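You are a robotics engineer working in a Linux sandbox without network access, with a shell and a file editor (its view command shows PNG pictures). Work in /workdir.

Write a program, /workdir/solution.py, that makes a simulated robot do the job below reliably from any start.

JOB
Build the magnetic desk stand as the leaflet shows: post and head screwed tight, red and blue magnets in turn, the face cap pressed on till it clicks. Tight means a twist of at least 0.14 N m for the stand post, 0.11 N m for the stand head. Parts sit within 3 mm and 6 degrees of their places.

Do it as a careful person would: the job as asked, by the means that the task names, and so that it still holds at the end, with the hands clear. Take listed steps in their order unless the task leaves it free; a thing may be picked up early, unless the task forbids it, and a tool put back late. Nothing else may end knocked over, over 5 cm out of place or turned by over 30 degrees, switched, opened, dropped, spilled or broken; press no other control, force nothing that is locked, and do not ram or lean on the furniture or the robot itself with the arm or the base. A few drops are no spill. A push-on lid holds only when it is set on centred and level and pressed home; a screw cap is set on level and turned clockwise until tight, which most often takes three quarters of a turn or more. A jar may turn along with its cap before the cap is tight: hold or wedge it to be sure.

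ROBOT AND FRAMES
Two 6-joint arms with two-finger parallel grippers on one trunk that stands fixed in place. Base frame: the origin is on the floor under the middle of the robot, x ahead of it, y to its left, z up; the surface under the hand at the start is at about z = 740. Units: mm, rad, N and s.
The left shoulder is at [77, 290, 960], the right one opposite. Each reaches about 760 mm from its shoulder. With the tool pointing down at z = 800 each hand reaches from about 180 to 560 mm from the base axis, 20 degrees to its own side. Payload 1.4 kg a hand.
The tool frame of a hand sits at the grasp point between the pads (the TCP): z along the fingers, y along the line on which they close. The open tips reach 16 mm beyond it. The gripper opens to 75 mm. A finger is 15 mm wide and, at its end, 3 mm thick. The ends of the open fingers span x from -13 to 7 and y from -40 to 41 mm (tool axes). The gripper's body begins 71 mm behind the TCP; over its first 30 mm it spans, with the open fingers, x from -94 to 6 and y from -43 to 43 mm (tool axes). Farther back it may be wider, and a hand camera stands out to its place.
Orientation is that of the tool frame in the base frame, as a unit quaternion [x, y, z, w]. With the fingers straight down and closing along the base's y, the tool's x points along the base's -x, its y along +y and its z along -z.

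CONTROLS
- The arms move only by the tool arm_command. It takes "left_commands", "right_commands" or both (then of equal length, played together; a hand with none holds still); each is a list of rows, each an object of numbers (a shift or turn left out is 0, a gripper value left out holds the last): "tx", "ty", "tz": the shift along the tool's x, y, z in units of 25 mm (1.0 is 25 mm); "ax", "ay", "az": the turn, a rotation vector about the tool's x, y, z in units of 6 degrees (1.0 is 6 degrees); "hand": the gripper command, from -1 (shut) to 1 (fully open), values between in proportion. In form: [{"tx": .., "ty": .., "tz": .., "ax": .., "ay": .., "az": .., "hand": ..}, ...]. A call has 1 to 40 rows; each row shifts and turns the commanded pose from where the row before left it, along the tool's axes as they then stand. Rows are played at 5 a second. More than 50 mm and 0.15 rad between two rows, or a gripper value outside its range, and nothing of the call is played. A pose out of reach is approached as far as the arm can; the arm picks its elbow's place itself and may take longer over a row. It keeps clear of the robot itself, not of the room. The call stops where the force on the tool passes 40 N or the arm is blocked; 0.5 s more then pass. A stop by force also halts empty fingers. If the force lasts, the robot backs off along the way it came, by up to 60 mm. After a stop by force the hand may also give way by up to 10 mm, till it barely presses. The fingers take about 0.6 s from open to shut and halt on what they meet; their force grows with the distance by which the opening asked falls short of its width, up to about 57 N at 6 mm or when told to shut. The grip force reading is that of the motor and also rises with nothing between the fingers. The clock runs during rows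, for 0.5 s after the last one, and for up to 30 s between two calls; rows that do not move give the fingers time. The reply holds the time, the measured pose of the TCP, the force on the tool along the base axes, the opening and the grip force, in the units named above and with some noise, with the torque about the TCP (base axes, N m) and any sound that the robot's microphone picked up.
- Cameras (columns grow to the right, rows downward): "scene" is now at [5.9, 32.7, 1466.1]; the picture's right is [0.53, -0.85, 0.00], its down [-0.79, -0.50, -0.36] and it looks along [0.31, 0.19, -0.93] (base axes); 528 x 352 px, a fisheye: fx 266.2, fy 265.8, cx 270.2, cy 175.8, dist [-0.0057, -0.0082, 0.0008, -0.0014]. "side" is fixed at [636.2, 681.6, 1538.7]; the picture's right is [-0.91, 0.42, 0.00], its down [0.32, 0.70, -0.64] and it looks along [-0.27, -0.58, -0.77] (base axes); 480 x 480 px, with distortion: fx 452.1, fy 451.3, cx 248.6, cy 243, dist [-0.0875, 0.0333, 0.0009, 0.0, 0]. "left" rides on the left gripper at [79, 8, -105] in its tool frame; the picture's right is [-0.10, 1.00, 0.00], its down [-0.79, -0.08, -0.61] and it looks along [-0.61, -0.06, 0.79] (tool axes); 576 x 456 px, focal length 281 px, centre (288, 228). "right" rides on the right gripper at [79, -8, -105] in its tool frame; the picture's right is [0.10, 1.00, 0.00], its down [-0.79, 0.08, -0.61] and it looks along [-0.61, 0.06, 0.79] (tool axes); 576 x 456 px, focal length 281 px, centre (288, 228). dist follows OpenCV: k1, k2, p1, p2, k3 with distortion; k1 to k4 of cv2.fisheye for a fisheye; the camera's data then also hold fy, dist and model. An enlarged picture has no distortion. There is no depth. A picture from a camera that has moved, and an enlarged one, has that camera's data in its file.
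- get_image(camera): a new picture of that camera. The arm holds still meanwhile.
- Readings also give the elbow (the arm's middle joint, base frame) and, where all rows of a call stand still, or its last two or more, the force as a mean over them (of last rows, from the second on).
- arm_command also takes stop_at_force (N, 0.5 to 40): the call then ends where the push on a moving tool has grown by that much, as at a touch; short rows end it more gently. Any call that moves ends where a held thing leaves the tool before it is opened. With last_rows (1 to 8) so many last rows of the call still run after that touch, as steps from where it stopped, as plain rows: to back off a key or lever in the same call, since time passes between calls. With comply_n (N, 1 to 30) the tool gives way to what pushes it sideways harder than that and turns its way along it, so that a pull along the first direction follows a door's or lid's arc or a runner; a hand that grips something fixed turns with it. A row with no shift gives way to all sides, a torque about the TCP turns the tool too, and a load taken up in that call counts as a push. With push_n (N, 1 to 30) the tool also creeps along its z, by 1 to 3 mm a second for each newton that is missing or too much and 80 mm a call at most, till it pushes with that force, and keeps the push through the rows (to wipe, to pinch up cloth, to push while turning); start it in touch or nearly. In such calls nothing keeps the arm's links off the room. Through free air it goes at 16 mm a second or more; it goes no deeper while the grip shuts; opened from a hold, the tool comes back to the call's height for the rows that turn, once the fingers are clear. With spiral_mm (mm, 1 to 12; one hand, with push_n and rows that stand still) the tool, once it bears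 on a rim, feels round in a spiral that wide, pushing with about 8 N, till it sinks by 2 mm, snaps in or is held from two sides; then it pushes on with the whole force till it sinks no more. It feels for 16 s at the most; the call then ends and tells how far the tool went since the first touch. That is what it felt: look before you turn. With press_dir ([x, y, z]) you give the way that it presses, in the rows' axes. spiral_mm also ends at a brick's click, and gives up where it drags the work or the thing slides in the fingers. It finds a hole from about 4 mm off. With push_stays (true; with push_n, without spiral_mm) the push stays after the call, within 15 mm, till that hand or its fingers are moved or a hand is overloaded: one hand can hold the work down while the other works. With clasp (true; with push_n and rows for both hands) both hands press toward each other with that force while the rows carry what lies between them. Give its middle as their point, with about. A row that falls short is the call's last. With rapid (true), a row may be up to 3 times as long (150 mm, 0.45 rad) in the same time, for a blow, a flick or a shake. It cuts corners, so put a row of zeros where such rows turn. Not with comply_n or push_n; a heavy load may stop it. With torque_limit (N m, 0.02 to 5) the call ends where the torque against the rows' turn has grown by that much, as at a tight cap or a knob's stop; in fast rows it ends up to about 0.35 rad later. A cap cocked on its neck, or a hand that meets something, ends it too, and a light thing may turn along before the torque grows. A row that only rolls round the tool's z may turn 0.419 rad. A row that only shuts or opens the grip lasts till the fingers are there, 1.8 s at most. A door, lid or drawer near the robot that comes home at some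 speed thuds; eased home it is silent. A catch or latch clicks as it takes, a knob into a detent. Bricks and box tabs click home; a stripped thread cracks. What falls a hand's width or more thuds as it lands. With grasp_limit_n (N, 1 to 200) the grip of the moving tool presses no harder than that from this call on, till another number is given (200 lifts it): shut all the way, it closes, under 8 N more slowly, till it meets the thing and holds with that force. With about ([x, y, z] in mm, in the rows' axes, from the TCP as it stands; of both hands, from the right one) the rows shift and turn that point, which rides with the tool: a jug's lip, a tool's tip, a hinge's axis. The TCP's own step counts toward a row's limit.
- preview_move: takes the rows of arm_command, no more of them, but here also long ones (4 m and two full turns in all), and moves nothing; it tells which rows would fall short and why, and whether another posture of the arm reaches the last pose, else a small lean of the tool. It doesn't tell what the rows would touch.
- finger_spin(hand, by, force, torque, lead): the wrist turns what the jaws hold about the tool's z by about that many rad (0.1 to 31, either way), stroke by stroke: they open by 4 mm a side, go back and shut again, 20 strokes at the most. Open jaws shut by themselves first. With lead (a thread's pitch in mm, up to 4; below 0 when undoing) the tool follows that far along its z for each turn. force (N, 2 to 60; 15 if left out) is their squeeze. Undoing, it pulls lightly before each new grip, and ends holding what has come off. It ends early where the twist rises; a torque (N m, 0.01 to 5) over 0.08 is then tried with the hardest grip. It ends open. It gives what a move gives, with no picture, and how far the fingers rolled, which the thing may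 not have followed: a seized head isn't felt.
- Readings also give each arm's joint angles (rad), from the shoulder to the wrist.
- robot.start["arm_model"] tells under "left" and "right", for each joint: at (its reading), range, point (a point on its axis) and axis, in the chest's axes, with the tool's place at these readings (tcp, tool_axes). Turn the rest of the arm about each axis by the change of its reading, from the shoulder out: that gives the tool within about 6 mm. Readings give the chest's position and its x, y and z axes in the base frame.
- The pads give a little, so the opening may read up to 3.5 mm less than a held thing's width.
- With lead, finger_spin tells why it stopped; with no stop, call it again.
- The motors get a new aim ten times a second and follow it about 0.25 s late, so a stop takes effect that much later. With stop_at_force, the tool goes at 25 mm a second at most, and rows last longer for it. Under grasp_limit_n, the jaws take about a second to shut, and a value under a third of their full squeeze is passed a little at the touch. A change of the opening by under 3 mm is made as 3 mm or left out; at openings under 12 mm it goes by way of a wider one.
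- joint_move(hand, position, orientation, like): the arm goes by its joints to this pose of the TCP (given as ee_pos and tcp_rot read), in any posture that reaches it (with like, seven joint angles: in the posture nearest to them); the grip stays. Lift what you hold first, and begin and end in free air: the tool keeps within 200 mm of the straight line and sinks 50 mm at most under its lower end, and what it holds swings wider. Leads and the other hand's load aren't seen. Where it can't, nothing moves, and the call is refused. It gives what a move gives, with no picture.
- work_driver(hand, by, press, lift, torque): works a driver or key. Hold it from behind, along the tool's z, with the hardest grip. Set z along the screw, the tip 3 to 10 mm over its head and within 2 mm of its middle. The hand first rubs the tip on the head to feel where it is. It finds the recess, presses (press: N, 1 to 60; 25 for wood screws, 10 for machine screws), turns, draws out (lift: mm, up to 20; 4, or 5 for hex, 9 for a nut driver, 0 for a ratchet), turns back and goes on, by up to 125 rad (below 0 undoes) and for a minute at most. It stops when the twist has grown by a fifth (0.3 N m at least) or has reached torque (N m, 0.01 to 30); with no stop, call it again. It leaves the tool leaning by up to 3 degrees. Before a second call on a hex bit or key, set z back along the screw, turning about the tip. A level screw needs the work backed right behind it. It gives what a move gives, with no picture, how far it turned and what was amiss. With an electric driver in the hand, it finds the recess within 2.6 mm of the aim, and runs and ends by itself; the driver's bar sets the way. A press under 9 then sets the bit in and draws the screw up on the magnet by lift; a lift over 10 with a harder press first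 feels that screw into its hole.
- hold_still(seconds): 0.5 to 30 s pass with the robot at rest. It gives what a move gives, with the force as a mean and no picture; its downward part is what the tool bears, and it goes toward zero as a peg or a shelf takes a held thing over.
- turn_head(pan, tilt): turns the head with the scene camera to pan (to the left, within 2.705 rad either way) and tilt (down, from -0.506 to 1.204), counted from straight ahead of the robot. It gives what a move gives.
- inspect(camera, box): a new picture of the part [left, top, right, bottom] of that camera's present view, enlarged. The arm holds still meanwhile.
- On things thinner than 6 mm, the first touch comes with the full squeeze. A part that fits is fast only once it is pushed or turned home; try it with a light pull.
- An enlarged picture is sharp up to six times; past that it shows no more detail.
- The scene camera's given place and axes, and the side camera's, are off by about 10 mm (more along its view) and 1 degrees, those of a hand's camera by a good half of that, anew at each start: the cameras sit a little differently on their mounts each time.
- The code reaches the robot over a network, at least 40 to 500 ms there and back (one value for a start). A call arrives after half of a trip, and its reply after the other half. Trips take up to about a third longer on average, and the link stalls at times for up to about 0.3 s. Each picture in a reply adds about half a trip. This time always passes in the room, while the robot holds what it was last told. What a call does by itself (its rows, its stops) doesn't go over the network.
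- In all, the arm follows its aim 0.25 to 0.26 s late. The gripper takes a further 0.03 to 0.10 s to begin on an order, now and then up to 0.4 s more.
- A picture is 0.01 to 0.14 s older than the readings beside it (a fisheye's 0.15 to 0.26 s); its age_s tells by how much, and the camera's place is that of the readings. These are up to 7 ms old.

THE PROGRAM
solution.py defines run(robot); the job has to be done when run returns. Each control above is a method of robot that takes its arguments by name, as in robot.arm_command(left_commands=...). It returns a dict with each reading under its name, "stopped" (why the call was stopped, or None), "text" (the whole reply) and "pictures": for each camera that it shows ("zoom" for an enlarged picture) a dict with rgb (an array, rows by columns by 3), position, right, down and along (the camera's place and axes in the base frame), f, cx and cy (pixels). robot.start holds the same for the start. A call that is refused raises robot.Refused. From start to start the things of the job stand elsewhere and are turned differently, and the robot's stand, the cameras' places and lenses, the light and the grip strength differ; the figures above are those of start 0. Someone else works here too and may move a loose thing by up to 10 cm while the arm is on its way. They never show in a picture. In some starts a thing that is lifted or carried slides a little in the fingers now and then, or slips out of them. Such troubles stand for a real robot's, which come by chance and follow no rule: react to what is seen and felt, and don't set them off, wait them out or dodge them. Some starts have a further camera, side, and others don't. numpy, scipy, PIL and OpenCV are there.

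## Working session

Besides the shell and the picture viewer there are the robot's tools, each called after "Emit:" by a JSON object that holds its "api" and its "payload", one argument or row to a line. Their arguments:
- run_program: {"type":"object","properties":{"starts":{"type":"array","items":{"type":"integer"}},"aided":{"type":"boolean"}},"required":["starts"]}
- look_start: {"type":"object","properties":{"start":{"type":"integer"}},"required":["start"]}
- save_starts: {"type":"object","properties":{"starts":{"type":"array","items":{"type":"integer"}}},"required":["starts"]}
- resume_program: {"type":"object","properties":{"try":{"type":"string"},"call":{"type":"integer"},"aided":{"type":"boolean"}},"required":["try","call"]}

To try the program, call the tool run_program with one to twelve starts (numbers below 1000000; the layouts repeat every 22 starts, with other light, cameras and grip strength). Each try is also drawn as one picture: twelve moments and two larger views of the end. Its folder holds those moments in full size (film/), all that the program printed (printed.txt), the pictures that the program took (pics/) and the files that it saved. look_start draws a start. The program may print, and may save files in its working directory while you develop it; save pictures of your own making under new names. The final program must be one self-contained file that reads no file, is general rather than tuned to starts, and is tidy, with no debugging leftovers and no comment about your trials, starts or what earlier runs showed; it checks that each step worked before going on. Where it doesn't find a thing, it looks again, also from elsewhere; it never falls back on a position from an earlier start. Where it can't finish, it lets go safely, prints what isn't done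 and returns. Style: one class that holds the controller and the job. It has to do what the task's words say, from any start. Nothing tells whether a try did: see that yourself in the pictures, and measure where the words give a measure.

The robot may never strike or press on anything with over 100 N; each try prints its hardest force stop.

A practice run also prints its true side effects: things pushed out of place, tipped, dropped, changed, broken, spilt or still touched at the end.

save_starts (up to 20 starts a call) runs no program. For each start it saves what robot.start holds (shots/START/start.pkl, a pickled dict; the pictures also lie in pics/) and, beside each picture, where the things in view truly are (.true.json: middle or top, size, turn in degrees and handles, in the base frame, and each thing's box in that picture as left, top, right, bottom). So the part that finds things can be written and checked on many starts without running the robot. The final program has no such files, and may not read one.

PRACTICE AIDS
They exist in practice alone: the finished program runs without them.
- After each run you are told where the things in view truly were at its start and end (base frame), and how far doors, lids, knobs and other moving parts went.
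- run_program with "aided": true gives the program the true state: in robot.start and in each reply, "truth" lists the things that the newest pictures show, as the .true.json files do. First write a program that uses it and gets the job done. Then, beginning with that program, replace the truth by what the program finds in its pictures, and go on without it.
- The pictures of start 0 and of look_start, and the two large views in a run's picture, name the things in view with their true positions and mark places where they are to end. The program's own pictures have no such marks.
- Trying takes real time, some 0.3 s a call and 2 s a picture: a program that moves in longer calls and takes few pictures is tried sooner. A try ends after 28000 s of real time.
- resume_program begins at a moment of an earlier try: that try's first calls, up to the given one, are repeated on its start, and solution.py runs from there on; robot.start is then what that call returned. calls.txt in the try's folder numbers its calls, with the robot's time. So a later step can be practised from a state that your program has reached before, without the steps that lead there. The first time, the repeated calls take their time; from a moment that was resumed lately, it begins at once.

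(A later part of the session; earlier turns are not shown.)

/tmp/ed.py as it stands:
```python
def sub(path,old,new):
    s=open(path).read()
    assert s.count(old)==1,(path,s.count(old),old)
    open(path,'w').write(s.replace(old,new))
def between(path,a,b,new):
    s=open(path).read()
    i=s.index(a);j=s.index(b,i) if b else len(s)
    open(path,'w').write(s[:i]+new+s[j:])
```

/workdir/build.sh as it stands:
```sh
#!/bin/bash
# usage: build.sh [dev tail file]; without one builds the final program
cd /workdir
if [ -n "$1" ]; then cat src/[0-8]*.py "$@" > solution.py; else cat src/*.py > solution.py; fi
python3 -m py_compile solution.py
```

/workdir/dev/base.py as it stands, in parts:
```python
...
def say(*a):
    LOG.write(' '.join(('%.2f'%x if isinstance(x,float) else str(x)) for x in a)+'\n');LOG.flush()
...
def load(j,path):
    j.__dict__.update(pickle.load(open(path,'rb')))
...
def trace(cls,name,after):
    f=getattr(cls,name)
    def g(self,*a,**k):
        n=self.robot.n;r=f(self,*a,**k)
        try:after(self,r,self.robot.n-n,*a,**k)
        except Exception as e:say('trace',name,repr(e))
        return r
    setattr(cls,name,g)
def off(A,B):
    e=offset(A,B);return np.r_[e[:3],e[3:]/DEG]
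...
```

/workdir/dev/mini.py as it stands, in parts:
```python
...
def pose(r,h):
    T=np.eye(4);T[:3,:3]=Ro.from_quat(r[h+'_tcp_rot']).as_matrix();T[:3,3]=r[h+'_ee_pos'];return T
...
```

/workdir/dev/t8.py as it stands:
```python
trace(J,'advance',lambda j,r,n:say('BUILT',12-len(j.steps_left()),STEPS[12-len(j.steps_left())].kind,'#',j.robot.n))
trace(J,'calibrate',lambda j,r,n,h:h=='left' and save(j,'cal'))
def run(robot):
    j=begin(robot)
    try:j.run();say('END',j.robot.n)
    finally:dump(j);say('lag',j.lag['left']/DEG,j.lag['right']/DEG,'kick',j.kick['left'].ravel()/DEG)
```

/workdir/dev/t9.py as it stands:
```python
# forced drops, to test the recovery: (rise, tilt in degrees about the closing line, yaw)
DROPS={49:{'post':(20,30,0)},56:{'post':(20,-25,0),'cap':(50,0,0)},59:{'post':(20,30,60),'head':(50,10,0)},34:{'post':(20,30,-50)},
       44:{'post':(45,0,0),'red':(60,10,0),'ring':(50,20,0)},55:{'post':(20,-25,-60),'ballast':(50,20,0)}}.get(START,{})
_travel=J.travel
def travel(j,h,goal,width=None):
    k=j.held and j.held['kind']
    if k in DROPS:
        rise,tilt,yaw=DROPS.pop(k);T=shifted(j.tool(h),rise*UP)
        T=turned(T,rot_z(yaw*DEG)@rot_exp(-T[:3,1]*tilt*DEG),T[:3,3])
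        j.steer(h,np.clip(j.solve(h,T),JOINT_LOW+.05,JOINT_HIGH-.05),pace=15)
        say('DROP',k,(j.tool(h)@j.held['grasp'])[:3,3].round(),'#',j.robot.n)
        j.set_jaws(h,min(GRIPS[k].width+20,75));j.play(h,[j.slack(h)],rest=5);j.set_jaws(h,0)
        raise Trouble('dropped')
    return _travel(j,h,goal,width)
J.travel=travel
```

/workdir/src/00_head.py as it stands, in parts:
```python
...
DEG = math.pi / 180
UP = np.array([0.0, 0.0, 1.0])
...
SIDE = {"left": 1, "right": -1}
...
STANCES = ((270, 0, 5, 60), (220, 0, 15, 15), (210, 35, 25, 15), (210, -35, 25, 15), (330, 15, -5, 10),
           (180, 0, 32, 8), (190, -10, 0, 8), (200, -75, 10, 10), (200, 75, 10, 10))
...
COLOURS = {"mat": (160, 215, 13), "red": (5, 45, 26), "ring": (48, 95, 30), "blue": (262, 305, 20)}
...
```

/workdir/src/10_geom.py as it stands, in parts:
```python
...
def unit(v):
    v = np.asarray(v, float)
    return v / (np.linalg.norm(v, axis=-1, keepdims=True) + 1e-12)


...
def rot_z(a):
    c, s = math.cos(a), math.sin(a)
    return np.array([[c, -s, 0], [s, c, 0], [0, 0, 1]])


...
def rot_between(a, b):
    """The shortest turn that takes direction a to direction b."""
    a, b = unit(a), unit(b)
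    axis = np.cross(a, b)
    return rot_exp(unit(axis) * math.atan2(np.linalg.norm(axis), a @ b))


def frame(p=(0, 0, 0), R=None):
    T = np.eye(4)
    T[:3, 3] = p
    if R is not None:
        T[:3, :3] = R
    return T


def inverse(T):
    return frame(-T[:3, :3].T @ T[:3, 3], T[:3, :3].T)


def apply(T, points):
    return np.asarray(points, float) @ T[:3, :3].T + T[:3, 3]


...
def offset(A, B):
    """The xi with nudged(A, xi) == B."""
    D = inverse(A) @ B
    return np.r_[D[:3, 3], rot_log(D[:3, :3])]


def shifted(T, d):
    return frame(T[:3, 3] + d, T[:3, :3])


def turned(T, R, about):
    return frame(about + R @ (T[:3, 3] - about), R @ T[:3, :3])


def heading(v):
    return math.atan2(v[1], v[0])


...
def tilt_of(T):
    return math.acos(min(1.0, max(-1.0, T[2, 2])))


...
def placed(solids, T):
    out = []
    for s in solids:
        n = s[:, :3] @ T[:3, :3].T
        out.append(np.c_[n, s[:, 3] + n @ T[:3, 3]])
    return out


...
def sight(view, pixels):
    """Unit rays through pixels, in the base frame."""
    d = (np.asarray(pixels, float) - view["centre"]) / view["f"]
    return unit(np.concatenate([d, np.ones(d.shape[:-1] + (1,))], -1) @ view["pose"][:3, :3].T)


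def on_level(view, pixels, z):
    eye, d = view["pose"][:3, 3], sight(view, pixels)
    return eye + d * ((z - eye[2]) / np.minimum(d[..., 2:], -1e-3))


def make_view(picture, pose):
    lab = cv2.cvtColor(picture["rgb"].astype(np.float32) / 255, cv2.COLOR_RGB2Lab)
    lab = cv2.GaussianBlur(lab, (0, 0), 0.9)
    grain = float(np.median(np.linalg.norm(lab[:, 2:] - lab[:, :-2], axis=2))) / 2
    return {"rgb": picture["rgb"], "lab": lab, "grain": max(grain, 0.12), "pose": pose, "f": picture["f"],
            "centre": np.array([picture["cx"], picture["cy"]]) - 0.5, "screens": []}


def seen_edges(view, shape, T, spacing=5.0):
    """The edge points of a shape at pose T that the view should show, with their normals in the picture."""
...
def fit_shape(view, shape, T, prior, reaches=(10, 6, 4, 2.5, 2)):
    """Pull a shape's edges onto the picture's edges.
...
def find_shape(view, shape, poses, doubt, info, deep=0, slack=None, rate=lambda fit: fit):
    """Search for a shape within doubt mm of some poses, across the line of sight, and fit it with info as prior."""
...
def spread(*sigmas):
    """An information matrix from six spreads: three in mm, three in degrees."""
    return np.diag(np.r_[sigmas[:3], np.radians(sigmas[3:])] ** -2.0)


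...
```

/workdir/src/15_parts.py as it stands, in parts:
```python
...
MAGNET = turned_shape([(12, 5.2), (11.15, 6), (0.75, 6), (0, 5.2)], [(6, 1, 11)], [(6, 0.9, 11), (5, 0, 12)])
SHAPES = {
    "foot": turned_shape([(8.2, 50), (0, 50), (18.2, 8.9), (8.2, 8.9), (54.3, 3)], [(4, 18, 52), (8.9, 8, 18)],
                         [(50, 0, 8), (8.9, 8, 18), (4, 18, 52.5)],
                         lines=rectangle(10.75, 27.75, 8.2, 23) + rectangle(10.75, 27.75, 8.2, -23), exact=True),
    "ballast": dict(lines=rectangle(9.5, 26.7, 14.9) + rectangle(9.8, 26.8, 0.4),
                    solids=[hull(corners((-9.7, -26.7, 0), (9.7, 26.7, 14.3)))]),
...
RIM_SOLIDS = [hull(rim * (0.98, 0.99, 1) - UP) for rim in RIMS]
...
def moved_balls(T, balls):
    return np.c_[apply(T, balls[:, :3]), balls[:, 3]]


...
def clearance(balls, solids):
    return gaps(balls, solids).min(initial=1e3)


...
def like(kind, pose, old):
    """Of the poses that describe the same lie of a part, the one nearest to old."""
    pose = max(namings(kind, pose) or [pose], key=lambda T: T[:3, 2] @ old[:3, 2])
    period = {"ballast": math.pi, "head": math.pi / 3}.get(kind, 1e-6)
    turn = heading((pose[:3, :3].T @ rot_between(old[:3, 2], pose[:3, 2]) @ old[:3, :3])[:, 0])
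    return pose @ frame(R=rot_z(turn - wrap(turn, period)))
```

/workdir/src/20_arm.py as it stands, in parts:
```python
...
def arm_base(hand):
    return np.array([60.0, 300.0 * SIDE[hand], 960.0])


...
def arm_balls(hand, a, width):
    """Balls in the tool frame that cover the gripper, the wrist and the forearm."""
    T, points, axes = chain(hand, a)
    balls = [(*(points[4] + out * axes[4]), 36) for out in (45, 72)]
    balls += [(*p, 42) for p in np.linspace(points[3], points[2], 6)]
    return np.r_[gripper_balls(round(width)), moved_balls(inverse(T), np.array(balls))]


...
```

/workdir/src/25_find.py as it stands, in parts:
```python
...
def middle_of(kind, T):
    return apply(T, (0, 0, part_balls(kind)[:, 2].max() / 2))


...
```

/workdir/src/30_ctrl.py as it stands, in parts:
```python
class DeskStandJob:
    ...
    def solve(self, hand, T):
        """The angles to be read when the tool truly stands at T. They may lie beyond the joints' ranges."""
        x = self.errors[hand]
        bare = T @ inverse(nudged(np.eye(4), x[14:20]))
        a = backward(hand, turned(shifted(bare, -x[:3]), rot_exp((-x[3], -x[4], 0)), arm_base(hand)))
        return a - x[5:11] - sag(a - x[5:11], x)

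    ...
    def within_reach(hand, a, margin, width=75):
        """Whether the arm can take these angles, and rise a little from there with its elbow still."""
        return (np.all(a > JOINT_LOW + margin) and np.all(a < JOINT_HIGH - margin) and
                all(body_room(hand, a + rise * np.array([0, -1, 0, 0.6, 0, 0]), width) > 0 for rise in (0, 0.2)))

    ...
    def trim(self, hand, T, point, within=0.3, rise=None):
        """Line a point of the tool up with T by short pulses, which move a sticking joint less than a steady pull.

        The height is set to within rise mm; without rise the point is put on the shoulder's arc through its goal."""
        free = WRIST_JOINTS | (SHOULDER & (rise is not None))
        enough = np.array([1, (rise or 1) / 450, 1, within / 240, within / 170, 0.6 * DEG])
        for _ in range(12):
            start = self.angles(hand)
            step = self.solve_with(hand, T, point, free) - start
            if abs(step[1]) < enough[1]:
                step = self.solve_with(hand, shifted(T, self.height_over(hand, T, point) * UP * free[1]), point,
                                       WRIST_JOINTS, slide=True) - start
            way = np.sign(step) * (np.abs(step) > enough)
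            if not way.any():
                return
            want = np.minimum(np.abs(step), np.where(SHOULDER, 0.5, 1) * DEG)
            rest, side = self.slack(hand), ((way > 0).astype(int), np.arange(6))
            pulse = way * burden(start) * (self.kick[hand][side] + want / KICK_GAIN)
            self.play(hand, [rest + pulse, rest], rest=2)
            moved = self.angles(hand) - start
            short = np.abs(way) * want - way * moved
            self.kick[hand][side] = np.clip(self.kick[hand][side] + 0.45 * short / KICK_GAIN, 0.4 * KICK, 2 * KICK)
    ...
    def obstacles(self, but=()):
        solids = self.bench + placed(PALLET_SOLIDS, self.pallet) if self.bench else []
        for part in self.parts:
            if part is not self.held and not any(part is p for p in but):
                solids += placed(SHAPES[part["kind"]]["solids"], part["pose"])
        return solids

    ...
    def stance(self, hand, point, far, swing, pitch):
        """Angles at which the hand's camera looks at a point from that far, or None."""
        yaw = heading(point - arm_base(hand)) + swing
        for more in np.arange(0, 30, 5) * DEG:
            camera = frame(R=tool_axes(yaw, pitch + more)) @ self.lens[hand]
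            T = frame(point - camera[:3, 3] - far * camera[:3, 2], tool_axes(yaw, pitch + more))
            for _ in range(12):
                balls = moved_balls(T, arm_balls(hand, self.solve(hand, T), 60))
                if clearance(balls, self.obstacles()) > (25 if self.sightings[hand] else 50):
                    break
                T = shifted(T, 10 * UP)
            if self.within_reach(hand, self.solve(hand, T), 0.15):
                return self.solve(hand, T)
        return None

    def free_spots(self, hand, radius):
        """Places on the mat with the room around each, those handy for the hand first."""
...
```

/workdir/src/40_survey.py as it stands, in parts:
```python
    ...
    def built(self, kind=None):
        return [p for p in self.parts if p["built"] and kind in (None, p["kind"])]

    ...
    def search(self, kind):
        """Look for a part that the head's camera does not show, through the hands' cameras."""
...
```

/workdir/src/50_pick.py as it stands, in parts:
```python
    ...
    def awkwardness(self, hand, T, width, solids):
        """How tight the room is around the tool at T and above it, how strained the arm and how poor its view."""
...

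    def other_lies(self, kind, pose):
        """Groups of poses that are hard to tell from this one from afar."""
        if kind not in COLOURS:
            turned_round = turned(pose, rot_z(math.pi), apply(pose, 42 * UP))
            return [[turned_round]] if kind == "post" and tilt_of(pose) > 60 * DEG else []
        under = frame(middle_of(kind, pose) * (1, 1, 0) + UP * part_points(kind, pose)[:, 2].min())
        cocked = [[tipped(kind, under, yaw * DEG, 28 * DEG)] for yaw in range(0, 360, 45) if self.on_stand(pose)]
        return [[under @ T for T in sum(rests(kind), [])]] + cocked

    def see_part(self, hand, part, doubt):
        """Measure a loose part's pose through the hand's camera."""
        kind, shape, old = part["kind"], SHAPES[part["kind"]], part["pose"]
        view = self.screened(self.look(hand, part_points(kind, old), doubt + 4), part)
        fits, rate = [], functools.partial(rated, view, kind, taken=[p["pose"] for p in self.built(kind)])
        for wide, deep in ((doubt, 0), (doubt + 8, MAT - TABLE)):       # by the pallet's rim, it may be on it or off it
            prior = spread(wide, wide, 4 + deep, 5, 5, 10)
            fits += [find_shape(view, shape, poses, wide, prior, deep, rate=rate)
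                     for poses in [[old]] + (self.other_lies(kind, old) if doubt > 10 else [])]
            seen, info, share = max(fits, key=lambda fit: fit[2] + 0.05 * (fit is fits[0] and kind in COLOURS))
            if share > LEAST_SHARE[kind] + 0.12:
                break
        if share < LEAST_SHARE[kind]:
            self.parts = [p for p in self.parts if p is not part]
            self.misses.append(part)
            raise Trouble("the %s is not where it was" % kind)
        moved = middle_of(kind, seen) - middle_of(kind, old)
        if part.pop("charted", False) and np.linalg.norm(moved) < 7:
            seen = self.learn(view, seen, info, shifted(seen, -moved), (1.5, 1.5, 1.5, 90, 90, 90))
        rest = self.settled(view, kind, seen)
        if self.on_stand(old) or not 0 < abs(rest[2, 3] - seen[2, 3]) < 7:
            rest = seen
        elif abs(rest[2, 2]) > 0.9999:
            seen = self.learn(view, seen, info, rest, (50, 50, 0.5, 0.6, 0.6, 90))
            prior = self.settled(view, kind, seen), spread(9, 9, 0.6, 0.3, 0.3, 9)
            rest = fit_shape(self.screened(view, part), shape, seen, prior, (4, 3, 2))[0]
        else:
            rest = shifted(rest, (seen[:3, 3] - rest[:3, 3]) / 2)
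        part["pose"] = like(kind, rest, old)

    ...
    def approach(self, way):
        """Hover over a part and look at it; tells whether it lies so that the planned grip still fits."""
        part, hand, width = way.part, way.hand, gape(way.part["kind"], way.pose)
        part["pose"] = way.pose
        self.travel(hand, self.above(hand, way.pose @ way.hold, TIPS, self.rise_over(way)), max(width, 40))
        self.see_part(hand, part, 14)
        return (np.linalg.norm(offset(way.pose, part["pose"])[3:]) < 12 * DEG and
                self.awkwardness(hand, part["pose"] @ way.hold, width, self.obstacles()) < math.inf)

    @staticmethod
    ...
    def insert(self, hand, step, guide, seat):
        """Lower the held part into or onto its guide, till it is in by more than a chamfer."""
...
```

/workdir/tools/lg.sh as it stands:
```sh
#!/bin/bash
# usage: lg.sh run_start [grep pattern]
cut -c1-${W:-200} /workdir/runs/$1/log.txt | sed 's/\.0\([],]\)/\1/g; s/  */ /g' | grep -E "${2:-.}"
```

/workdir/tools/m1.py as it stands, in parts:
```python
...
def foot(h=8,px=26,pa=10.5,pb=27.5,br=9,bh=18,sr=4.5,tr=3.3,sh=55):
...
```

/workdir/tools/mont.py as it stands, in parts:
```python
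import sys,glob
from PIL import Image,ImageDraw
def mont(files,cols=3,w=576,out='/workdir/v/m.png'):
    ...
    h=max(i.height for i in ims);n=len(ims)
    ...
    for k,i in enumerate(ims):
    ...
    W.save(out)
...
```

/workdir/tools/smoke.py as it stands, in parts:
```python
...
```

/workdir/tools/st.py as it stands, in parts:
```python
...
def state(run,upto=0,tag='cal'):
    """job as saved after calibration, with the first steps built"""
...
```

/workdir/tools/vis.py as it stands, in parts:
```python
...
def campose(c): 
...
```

View /workdir/v/m.png

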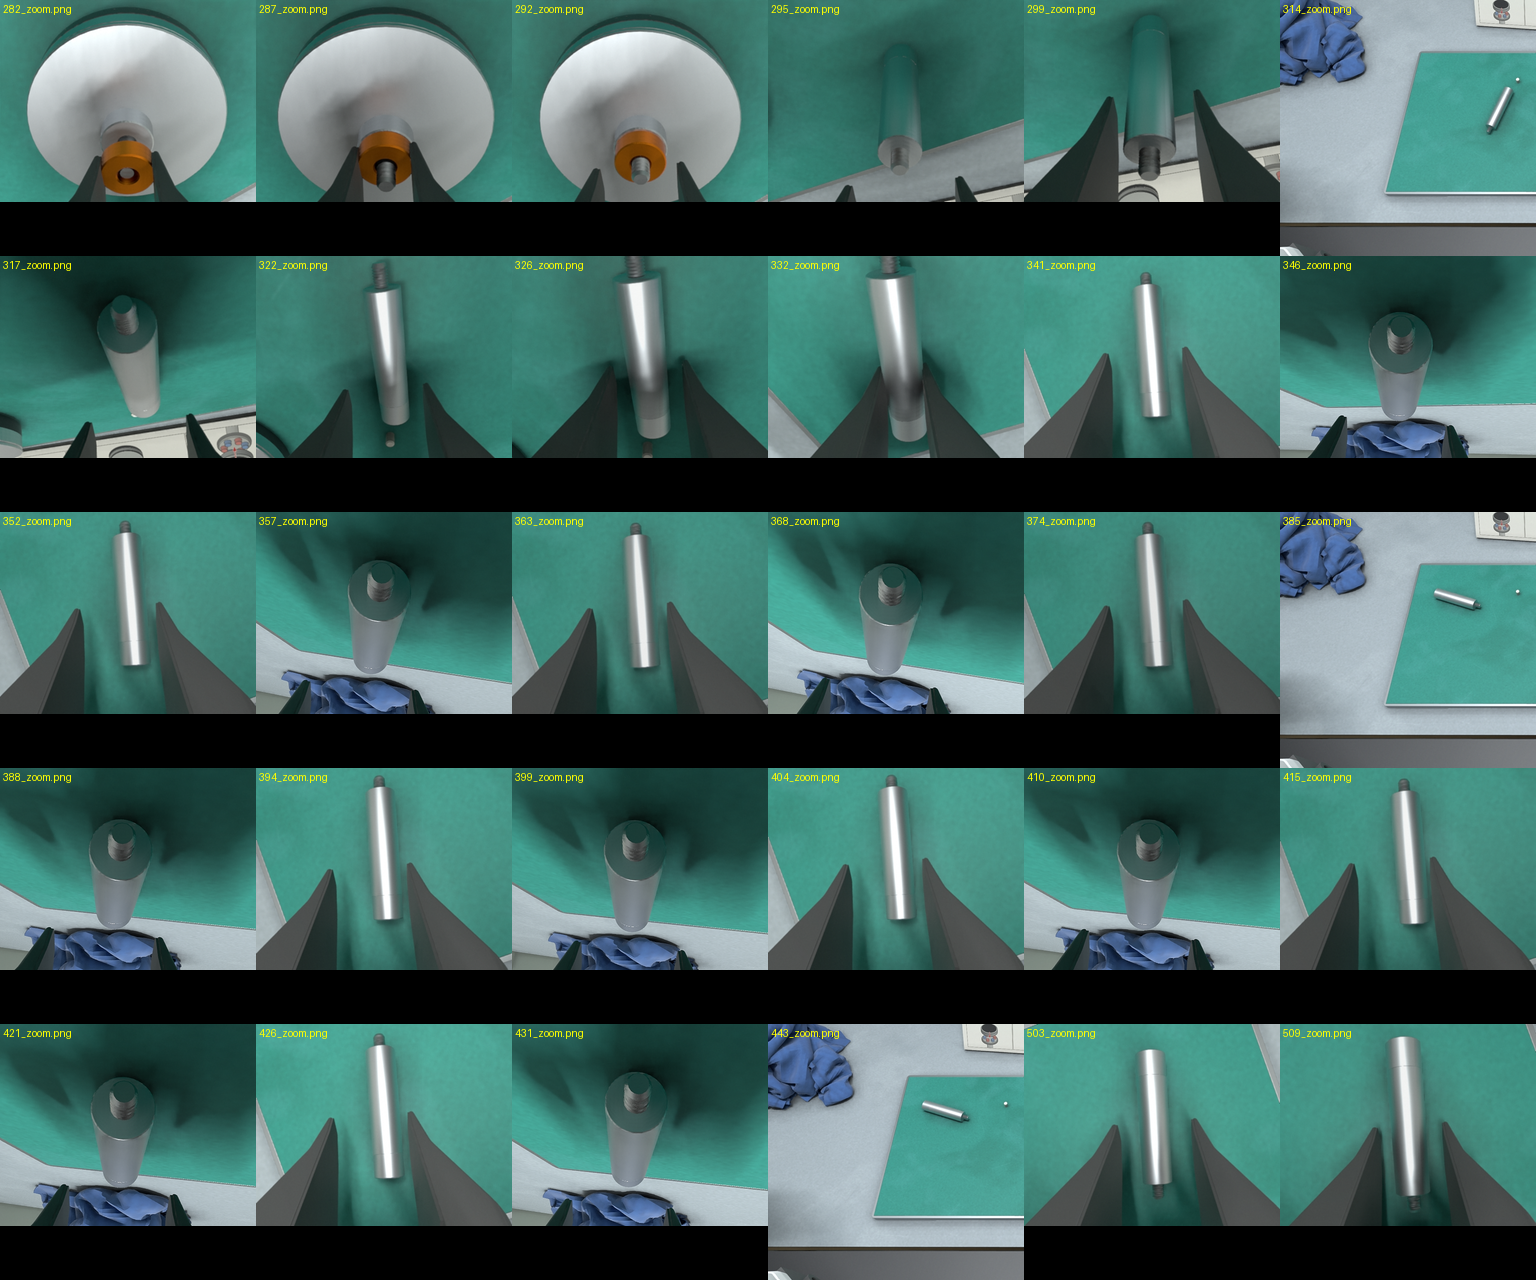

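```bash
cd /workdir && for d in runs/03[89]_* runs/04[0-6]_*; do f=$d/log.txt; [ -f $f ] || continue; if grep -q 'post([-0-9,]*)t[89]' $f; then echo "== $d"; grep -o 'post([-0-9,]*)t[89][0-9]\| see v[0-9]* post .*tilt [89].*\|PICK post [a-z]* cost [0-9]*\|TROUBLE.*post' $f | tr -s ' ' | sed 's/ tilt.*//; s/ see //; s/\.[0-9]* / /2g' | head -9 | tr '\n' ';'; echo; fi; done
cat > /tmp/t3.py <<'EOF'
import sys,json;sys.path.insert(0,'/workdir/tools')
from st import *
j=DeskStandJob.__new__(DeskStandJob)
def view_of(n):
    f='/workdir/runs/047_start209/pics/%d_zoom.'%n;d=json.load(open(f+'json'));d['rgb']=cv2.imread(f+'png')[...,::-1].copy()
    return make_view(d,campose(d))
ims=[]
for n,near,far in ((317,(127,70),(145,148)),(346,(120,87),(117,148)),(357,(124,78),(118,143)),(388,(121,80),(115,146)),(421,(123,82),(117,145))):
    v=view_of(n);s=v['rgb'].shape[1]/256
    best=None
    for z in np.arange(745,785,3.):
        a,b=on_level(v,np.array([near,far])*s,z)
        T=frame(a-84.3*unit(a-b),rot_between(UP,a-b))
        f=fit_shape(v,SHAPES['post'],T,(T,spread(5,5,9,5,5,5)))
        if best is None or f[2]>best[2]:best=f
    old=best[0];rate=functools.partial(rated,v,'post');prior=spread(14,14,4,5,5,10)
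    fs=[find_shape(v,SHAPES['post'],p,14,prior,0,rate=rate) for p in [[old]]+j.other_lies('post',old)]
    print(n,'angle',round(math.degrees(math.acos(abs(unit(v['pose'][:3,3]-middle_of('post',old))@old[:3,2])))),round(best[2],2),[(round(f[2],2),len(seen_edges(v,SHAPES['post'],f[0])[0])) for f in fs])
EOF
OMP_NUM_THREADS=1 python3 /tmp/t3.py
```

```text
== runs/038_start26
post(296,78)t89;post(296,78)t89;post(296,78)t89;post(296,78)t89;post(296,78)t89;post(296,78)t89;post(296,78)t89;
== runs/040_start34
PICK post left cost 5;TROUBLE dropped v50 post;post(363,123)t90;v53 post 0.32 [363 129 748.96];v54 post 0.45 [363 127 750.89];v55 post 0.41 [367 118 750.33];v56 post 0.38 [367 117 749.77];TROUBLE the fingers did not close on the post v56 post;post(363,123)t90;
== runs/040_start49
PICK post left cost 0;TROUBLE dropped v53 post;post(457,166)t90;v56 post 0.42 [459 167 763.18];v57 post 0.36 [461 166 762 ];PICK post left cost 22;PICK post left cost 0;
== runs/040_start55
PICK post left cost 0;TROUBLE dropped v60 post;post(390,135)t89;v63 post 0.60 [394 127 761.06];v64 post 0.72 [392 127 761.59];PICK post right cost 36;PICK post right cost 0;
== runs/040_start56
PICK post left cost 4;TROUBLE dropped v49 post;post(585,140)t89;v52 post 0.78 [586 140 761.78];v53 post 0.79 [586 140 761.87];PICK post left cost 41;v54 post 0.65 [403 170 761.64];v55 post 0.66 [403 170 761.89];PICK post right cost 36;
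== runs/040_start59
PICK post left cost 0;TROUBLE dropped v56 post;post(369,151)t89;v59 post 0.73 [369 151 761.19];v60 post 0.73 [368 150 761.59];TROUBLE the arm did not get there: stopped in row 8 (left hand): the held thing left the tool; the commanded pose is now the measured one v60 post;post(370,155)t90;v63 post 0.39 [371 158 762.05];v64 post 0.55 [372 157 761.64];
== runs/043_start100
post(406,-317)t89;post(580,126)t89;post(580,126)t89;post(580,126)t89;post(580,126)t89;post(580,126)t89;post(580,126)t89;post(580,126)t89;
317 angle 23 0.74 [(0.69, 173), (0.76, 192)]
346 angle 17 0.83 [(0.78, 178), (0.83, 199)]
357 angle 19 0.81 [(0.77, 178), (0.62, 199)]
388 angle 17 0.81 [(0.76, 178), (0.8, 196)]
421 angle 17 0.82 [(0.77, 179), (0.84, 201)]
```

```bash
cd /workdir && cat > tools/retries.py <<'EOF'
"""montage of the last pictures before each extra survey of clean runs: retries.py RUNPREFIX [n]"""
import sys,glob,numpy as np
from PIL import Image,ImageDraw
sys.path.insert(0,'/workdir/tools');from mont import mont
K=int(sys.argv[2]) if len(sys.argv)>2 else 3;ims=[]
for d in sorted(glob.glob('/workdir/runs/%s*'%sys.argv[1])):
    P=sorted(glob.glob(d+'/pics/*.png'),key=lambda f:int(f.split('/')[-1].split('_')[0]))[4:]
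    S=[i for i,f in enumerate(P) if 'scene' in f][3:]
    for i in S[:2]:
        for f in P[i-K:i]:
            im=Image.open(f).convert('RGB').resize((250,198),Image.LANCZOS);ImageDraw.Draw(im).text((3,3),d[-3:]+' '+f.split('/')[-1][:-9],fill=(255,255,0));ims.append(np.array(im))
mont(ims,6,250);print(len(ims))
EOF
python3 tools/retries.py 047; W=170 tools/lg.sh 040_start34 'post|END' | cut -c1-170 | sed -n '4,22p'
```

```text
27
 see v49 post 0.48 [599.89 158.49 751.89] tilt 0.09
 see v50 post 0.61 [598.89 157.21 751.83] tilt 0.07
PICK post left cost 5.00 pitch 30 lean 0 at [601. 160. 752.] calls 7 open 19.10 grasp [26.04 0. 56.04] # 238
DROP post [599. 127. 794.] # 239
TROUBLE dropped v50 post 0.61
STOCK v52 head(569,-165) cap(694,-238)t16 post(363,123)t90 red(489,-244) red(474,-212) red(394,-159) blue(425,-208) blue(429,-245) blue(367,28)t90 # 251
 see v53 post 0.32 [363.13 129.54 748.96] tilt 90.00
 see v54 post 0.45 [363.51 127.9 750.89] tilt 90.00
 see v55 post 0.41 [367.61 118.71 750.33] tilt 89.29
 see v56 post 0.38 [367.8 117.59 749.77] tilt 90.08
TROUBLE the fingers did not close on the post v56 post 0.38
STOCK v58 head(569,-165) cap(694,-238)t15 post(363,123)t90 red(489,-244) red(474,-212) red(394,-159) blue(429,-245) blue(425,-208) blue(367,28)t90 # 289
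 see v59 post 0.33 [367.34 122.39 747.98] tilt 88.85
 see v60 post 0.42 [373.46 120.15 739.34] tilt 90.00
 see v61 post 0.35 [366.32 115.86 755.03] tilt 90.00
 see v62 post 0.50 [361.33 126.5 758.8 ] tilt 86.18
 see v63 post 0.41 [358.93 129.48 757.57] tilt 85.80
TROUBLE the fingers did not close on the post v63 post 0.41
STOCK v65 head(569,-165) cap(694,-238)t15 post(363,123)t90 red(489,-244) red(394,-159) red(474,-212) blue(425,-208) blue(429,-245) blue(367,28)t90 # 331
```

View /workdir/v/m.png

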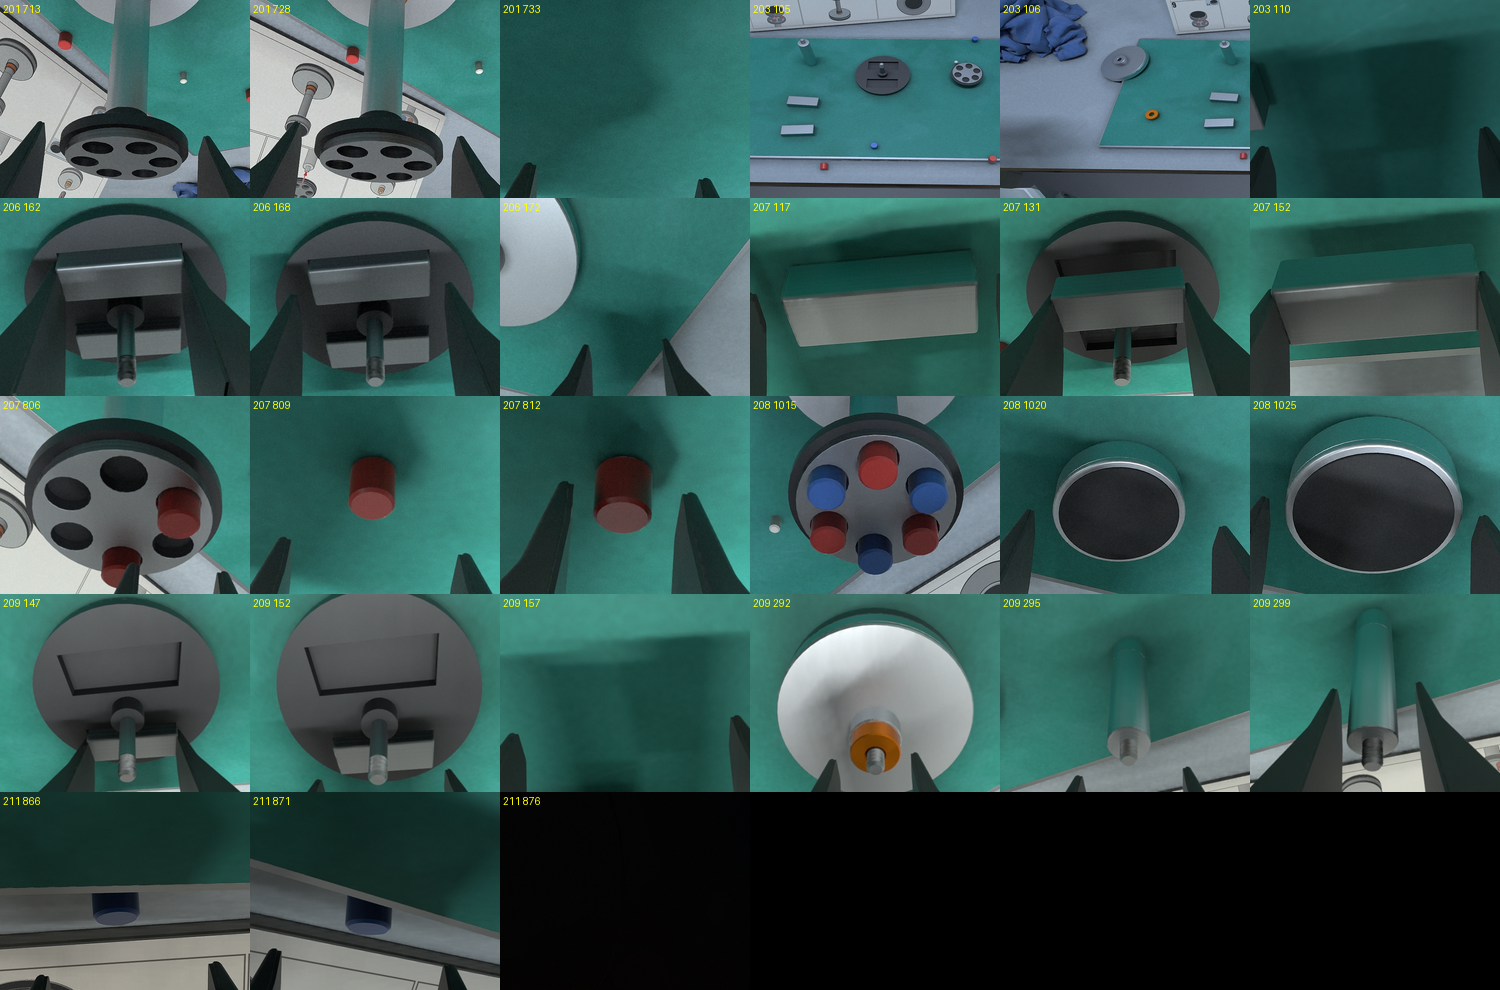

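```bash
cd /workdir/runs/047_start211/pics && for n in $(ls *.json | sort -n | awk -F_ '$1>860 && $1<915'); do python3 -c "
import json,numpy as np;d=json.load(open('$n'));print('$n',np.round(d['position']),np.round(d['along'],2),round(d['f']))"; done; sed -n '805,830p' ../calls.txt | awk '{printf "%s:%s:%s ", $1,$2,substr($4,1,3)}'; python3 -c "
import cv2,numpy as np,glob
im=cv2.imread('876_zoom.png');print(im.max(),im.mean());cv2.imwrite('/tmp/b.png',np.clip(im*20.,0,255).astype(np.uint8))"; python3 /workdir/tools/mont.py 5 300 /tmp/b.png $(ls *.png | sort -n | awk -F_ '$1>876 && $1<905' | sed -n '3p;5,7p')
```

```text
863_zoom.json [ 416.  157. 1008.] [ 0.84 -0.39 -0.37] 1256
866_zoom.json [520.  -6. 804.] [ 0.98  0.18 -0.06] 1316
871_zoom.json [537. -41. 804.] [ 0.83  0.54 -0.09] 1440
876_zoom.json [510.  97. 913.] [ 0.91 -0.39 -0.17] 1686
885_scene.json [  32.   -0. 1480.] [ 0.54 -0.   -0.84] 266
886_zoom.json [  32.   -0. 1480.] [ 0.54 -0.   -0.84] 1016
887_zoom.json [  32.   -0. 1480.] [ 0.54 -0.   -0.84] 1055
888_zoom.json [  32.   -0. 1480.] [ 0.54 -0.   -0.84] 939
891_zoom.json [511.  -3. 796.] [ 0.98  0.18 -0.09] 1393
894_zoom.json [517.  -2. 784.] [ 0.98  0.18 -0.08] 1686
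901_zoom.json [297. 181. 816.] [ 0.77 -0.63 -0.07] 1686
910_zoom.json [333. 180. 868.] [ 0.59 -0.65 -0.48] 1407
805:1540.9:arm 806:1547.4:arm 807:1550.8:arm 808:1550.9:ins 809:1560.6:arm 810:1567.0:arm 811:1573.0:arm 812:1575.6:arm 813:1575.7:ins 814:1576.9:arm 815:1578.4:arm 816:1580.8:arm 817:1582.9:arm 818:1588.7:arm 819:1589.9:tur 820:1591.0:hol 821:1591.1:get 822:1591.4:ins 823:1591.6:ins 824:1591.8:ins 825:1602.8:arm 826:1606.2:arm 827:1606.4:ins 828:1609.1:arm 829:1610.9:arm 830:1611.1:ins 8 3.415197063840156
```

View /workdir/v/m.png

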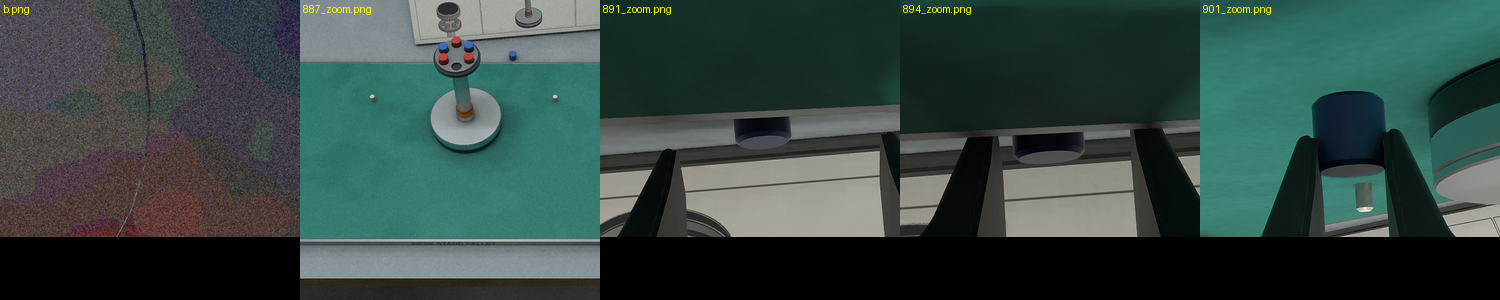

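```bash
cd /workdir && cat > /tmp/t4.py <<'EOF'
import sys,json;sys.path.insert(0,'/workdir/tools')
from st import *
j=state('045_start101',0);j.foot=None
def view_of(n):
    f='/workdir/runs/047_start211/pics/%d_zoom.'%n;d=json.load(open(f+'json'));d['rgb']=cv2.imread(f+'png')[...,::-1].copy()
    return make_view(d,campose(d))
ims=[];true=frame((657,29,740));pal=frame((490,100,752))
for n,px in ((866,(116,122)),(871,(118,131)),(891,(162/1.2,140/1.2))):
    v=view_of(n);s=v['rgb'].shape[1]/250
    eye=v['pose'][:3,3];top=true[:3,3]+12*UP
    v['pose']=turned(v['pose'],rot_between(sight(v,np.array(px)*s),top-eye),eye)
    for it in range(3):
        v['screens']=placed(RIM_SOLIDS,pal)
        T,_,sh=find_shape(v,MAGNET,[true],4,spread(9,9,4,5,5,5),deep=8)
        v['pose']=true@inverse(like('blue',T,true))@v['pose']
    rate=functools.partial(rated,v,'blue');prior=spread(14,14,4,5,5,10)
    print(n,round(sh,2),v['pose'][:3,3].round(),eye.round())
    for d in ((0,0,0),(3,2,2),(-3,2,-2),(3,-2,-3),(-4,0,3)):
        old=shifted(true,d);v['screens']=placed(RIM_SOLIDS,shifted(pal,d))
        fs=[find_shape(v,MAGNET,p,14,prior,0,rate=rate) for p in [[old]]+j.other_lies('blue',old)]
        print('  ',d,[(round(f[2],2),len(seen_edges(v,MAGNET,f[0])[0]),round(tilt_of(f[0])/DEG),(middle_of('blue',f[0])-middle_of('blue',true)).round().tolist()) for f in fs])
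print(j.leaflet[:4].round(),j.leaflet[4:].round(),j.pallet[:3,3])
EOF
OMP_NUM_THREADS=1 python3 /tmp/t4.py | sed 's/np.float64//g'
```

```text
866 0.85 [520.  -8. 801.] [520.  -6. 804.]
   (0, 0, 0) [((0.85), 127, 0, [0.0, 0.0, -0.0]), ((0.85), 127, 0, [0.0, 0.0, -0.0])]
   (3, 2, 2) [((0.87), 114, 0, [-0.0, -0.0, 0.0]), ((0.87), 114, 0, [-0.0, -0.0, 0.0])]
   (-3, 2, -2) [((0.72), 151, 0, [0.0, 0.0, -0.0]), ((0.72), 151, 0, [0.0, 0.0, -0.0])]
   (3, -2, -3) [((0.8), 135, 0, [0.0, 0.0, -0.0]), ((0.8), 135, 0, [0.0, 0.0, -0.0])]
   (-4, 0, 3) [((0.88), 121, 0, [-0.0, -0.0, 0.0]), ((0.88), 121, 0, [-0.0, -0.0, 0.0])]
871 0.85 [520. -50. 801.] [537. -41. 804.]
   (0, 0, 0) [((0.85), 127, 0, [0.0, 0.0, -0.0]), ((0.85), 127, 0, [0.0, 0.0, -0.0])]
   (3, 2, 2) [((0.87), 115, 0, [-0.0, -0.0, 0.0]), ((0.87), 115, 0, [-0.0, -0.0, 0.0])]
   (-3, 2, -2) [((0.72), 152, 0, [0.0, 0.0, -0.0]), ((0.72), 152, 0, [0.0, 0.0, -0.0])]
   (3, -2, -3) [((0.81), 133, 0, [0.0, 0.0, -0.0]), ((0.81), 133, 0, [0.0, 0.0, -0.0])]
   (-4, 0, 3) [((0.88), 121, 0, [-0.0, -0.0, 0.0]), ((0.88), 121, 0, [-0.0, -0.0, 0.0])]
891 0.82 [510.  -6. 794.] [511.  -3. 796.]
   (0, 0, 0) [((0.82), 122, 0, [0.0, 0.0, -0.0]), ((0.82), 122, 0, [0.0, 0.0, -0.0])]
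   (3, 2, 2) [((0.83), 111, 0, [-0.0, -0.0, 0.0]), ((0.83), 111, 0, [-0.0, -0.0, 0.0])]
   (-3, 2, -2) [((0.75), 135, 0, [0.0, 0.0, -0.0]), ((0.75), 135, 0, [0.0, 0.0, -0.0])]
   (3, -2, -3) [((0.77), 130, 0, [0.0, 0.0, -0.0]), ((0.77), 130, 0, [0.0, 0.0, -0.0])]
   (-4, 0, 3) [((0.84), 117, 0, [-0.0, -0.0, 0.0]), ((0.84), 117, 0, [-0.0, -0.0, 0.0])]
[[ 720. -241.  741.]
 [ 720. -241.  746.]
 [ 906. -218. 1012.]
 [ 972. -210.  742.]] [[ 667.  185.  740.]
 [ 667.  185.  745.]
 [ 853.  209. 1011.]
 [ 919.  217.  741.]] [479.01  92.87 752.  ]
```

```bash
cd /workdir && cat > /tmp/e.py <<'EOF'
import sys;sys.path.insert(0,'/workdir/tools')
from ed import sub
sub('/workdir/src/30_ctrl.py','''            for _ in range(12):
                balls = moved_balls(T, arm_balls(hand, self.solve(hand, T), 60))
                if clearance(balls, self.obstacles()) > (25 if self.sightings[hand] else 50):
                    break
                T = shifted(T, 10 * UP)
            if self.within_reach(hand, self.solve(hand, T), 0.15):
                return self.solve(hand, T)
''','''            T = next(filter(roomy, (shifted(T, lift * UP) for lift in range(0, 121, 10))), None)
            if T is not None and self.within_reach(hand, self.solve(hand, T), 0.15):
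                return self.solve(hand, T)
''')
sub('/workdir/src/30_ctrl.py','''or None."""
        yaw = heading(point - arm_base(hand)) + swing
''','''or None."""
        def roomy(T):
            balls = moved_balls(T, arm_balls(hand, self.solve(hand, T), 60))
            return clearance(balls, self.obstacles()) > (25 if self.sightings[hand] else 50)

        yaw = heading(point - arm_base(hand)) + swing
''')
sub('/workdir/src/50_pick.py','''    def other_lies(self, kind, pose):
        """Groups of poses that are hard to tell from this one from afar."""
        if kind not in COLOURS:
            turned_round = turned(pose, rot_z(math.pi), apply(pose, 42 * UP))
            return [[turned_round]] if kind == "post" and tilt_of(pose) > 60 * DEG else []
''','''    def other_lies(self, view, kind, pose):
        """Groups of poses that are hard to tell from this one from afar, but not in this view."""
        if kind not in COLOURS:
            side_on = abs(unit(middle_of(kind, pose) - view["pose"][:3, 3]) @ pose[:3, 2]) < math.cos(40 * DEG)
            turned_round = turned(pose, rot_z(math.pi), apply(pose, 42 * UP))
            return [[turned_round]] if kind == "post" and tilt_of(pose) > 60 * DEG and side_on else []
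''')
sub('/workdir/src/50_pick.py','self.other_lies(kind, old)','self.other_lies(view, kind, old)')
sub('/workdir/src/50_pick.py','''        return (np.linalg.norm(offset(way.pose, part["pose"])[3:]) < 12 * DEG and
                self.awkwardness(hand, part["pose"] @ way.hold, width, self.obstacles()) < math.inf)
''','''        fits = (np.linalg.norm(offset(way.pose, part["pose"])[3:]) < 12 * DEG and
                self.awkwardness(hand, part["pose"] @ way.hold, width, self.obstacles()) < math.inf)
        self.mishaps += [] if fits else [way.pose @ way.hold]
        return fits
''')
EOF
cp src/30_ctrl.py /tmp/old_ctrl.py; python3 /tmp/e.py; cat > /tmp/t5.py <<'EOF'
import sys;sys.path.insert(0,'/workdir/tools')
from st import *
import re,textwrap
src=open('/tmp/old_ctrl.py').read();m=re.search(r'    def stance.*?return None\n',src,re.S);exec(textwrap.dedent(m[0]))
seen=set()
for run in sorted(os.listdir('/workdir/runs'))[::-1]:
    if run[:3] not in('037','039','041','043','045','036'):continue
    L=int(run.split('start')[1])%22
    if L in seen:continue
    try:state(run,0)
    except Exception as e:continue
    seen.add(L);out=[]
    def cmp(tag,j,*a):
        o,n=stance(j,*a),j.stance(*a)
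        if (o is None)!=(n is None) or o is not None and np.abs(o-n).max()>1e-6:out.append('%s:%s'%(tag,'none' if n is None else 'other'))
        return n is not None
    j=state(run,0);cnt=[]
    for h in SIDE:
        s=j.sightings[h];j.sightings[h]=[]
        c0=sum(cmp('ff',j,h,p,230,0,0) for p in j.free_spots(h,40)[::5][:5])
        c=0
        for i,(far,sw,pi,d) in enumerate(STANCES):
            c+=cmp('cal%d'%i,j,h,j.foot['pose'][:3,3]+15*UP,far,sw*DEG,pi*DEG)
            if c:j.sightings[h]=s
        cnt.append((c0,c))
    j=state(run,12);hd=j.built('head')[0]['pose'][:3,3]+25*UP
    cnt.append(sum(cmp('hov',j,h,hd,170,0,p) for h in SIDE for p in(0,30*DEG)))
    cnt.append(sum(cmp('cnf',j,h,hd,170,s*DEG,15*DEG) for h in SIDE for s in(35,-35)))
    cnt.append(sum(cmp('beh',j,h,j.foot['pose'][:3,3]+(70,0,0),320,s*SIDE[h]*DEG,0) for h in SIDE for s in(-20,-50)))
    cnt.append(sum(cmp('srch',j,'left' if y>0 else 'right',apply(j.pallet,(x,y,0)),320,0,0) for x,y in ((130,-220),(130,220),(-80,0),(-80,-250),(-80,250),(130,-400),(130,400))))
    print(L,cnt,' '.join(out),flush=True)
EOF
OMP_NUM_THREADS=1 python3 /tmp/t5.py
```

```text
10 [(5, 9), (5, 9), 4, 4, 4, 5] 
8 [(4, 9), (3, 7), 3, 4, 3, 6] 
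6 [(5, 7), (5, 6), 3, 2, 1, 7] 
20 [(5, 7), (5, 7), 4, 4, 3, 7] 
13 [(5, 9), (5, 7), 3, 2, 3, 7] 
12 [(5, 7), (5, 7), 3, 4, 3, 7] 
5 [(5, 9), (5, 9), 4, 4, 4, 5] 
2 [(5, 9), (5, 7), 4, 4, 4, 5] ff:other ff:other ff:other
15 [(5, 9), (5, 9), 4, 4, 4, 5] 
14 [(5, 9), (5, 9), 4, 4, 4, 5] 
1 [(5, 9), (5, 7), 3, 4, 3, 7] 
0 [(5, 9), (5, 8), 4, 4, 4, 6] 
9 [(5, 9), (5, 9), 4, 4, 4, 5] 
4 [(5, 9), (5, 9), 4, 4, 4, 6] 
21 [(5, 7), (4, 8), 3, 4, 3, 7] 
19 [(5, 9), (3, 7), 3, 4, 3, 7] 
18 [(5, 9), (5, 9), 4, 4, 4, 5] 
16 [(5, 9), (5, 9), 4, 4, 4, 5] 
11 [(4, 9), (4, 9), 4, 4, 4, 5] 
```

```bash
cd /workdir && python3 - <<'EOF'
s=open('dev/t9.py').read()
s=s.replace("DROPS={49:","DROPS={231:{'post':(20,30,0)},223:{'post':(20,30,70),'cover':(30,0,0)},49:")
open('dev/t9.py','w').write(s)
s=open('dev/t8.py').read()
s=s.replace("def run(robot)","trace(J,'approach',lambda j,r,n,w:r or say('NOFIT',w.part['kind'],w.hand,off(w.pose,w.part['pose']).round(1)))\ndef run(robot)")
open('dev/t8.py','w').write(s)
EOF
./build.sh && python3 tools/smoke.py | cut -c1-80 && awk 'length>120' src/*.py; ./build.sh dev/base.py dev/t8.py dev/t9.py
```

```text
[506.84130859  -6.54385376] [('foot', 548, -7), ('cover', 602, 339), ('head', 54
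[506.92665406  -6.45855454] [('foot', 548, -7), ('cover', 602, 339), ('head', 54
4
```

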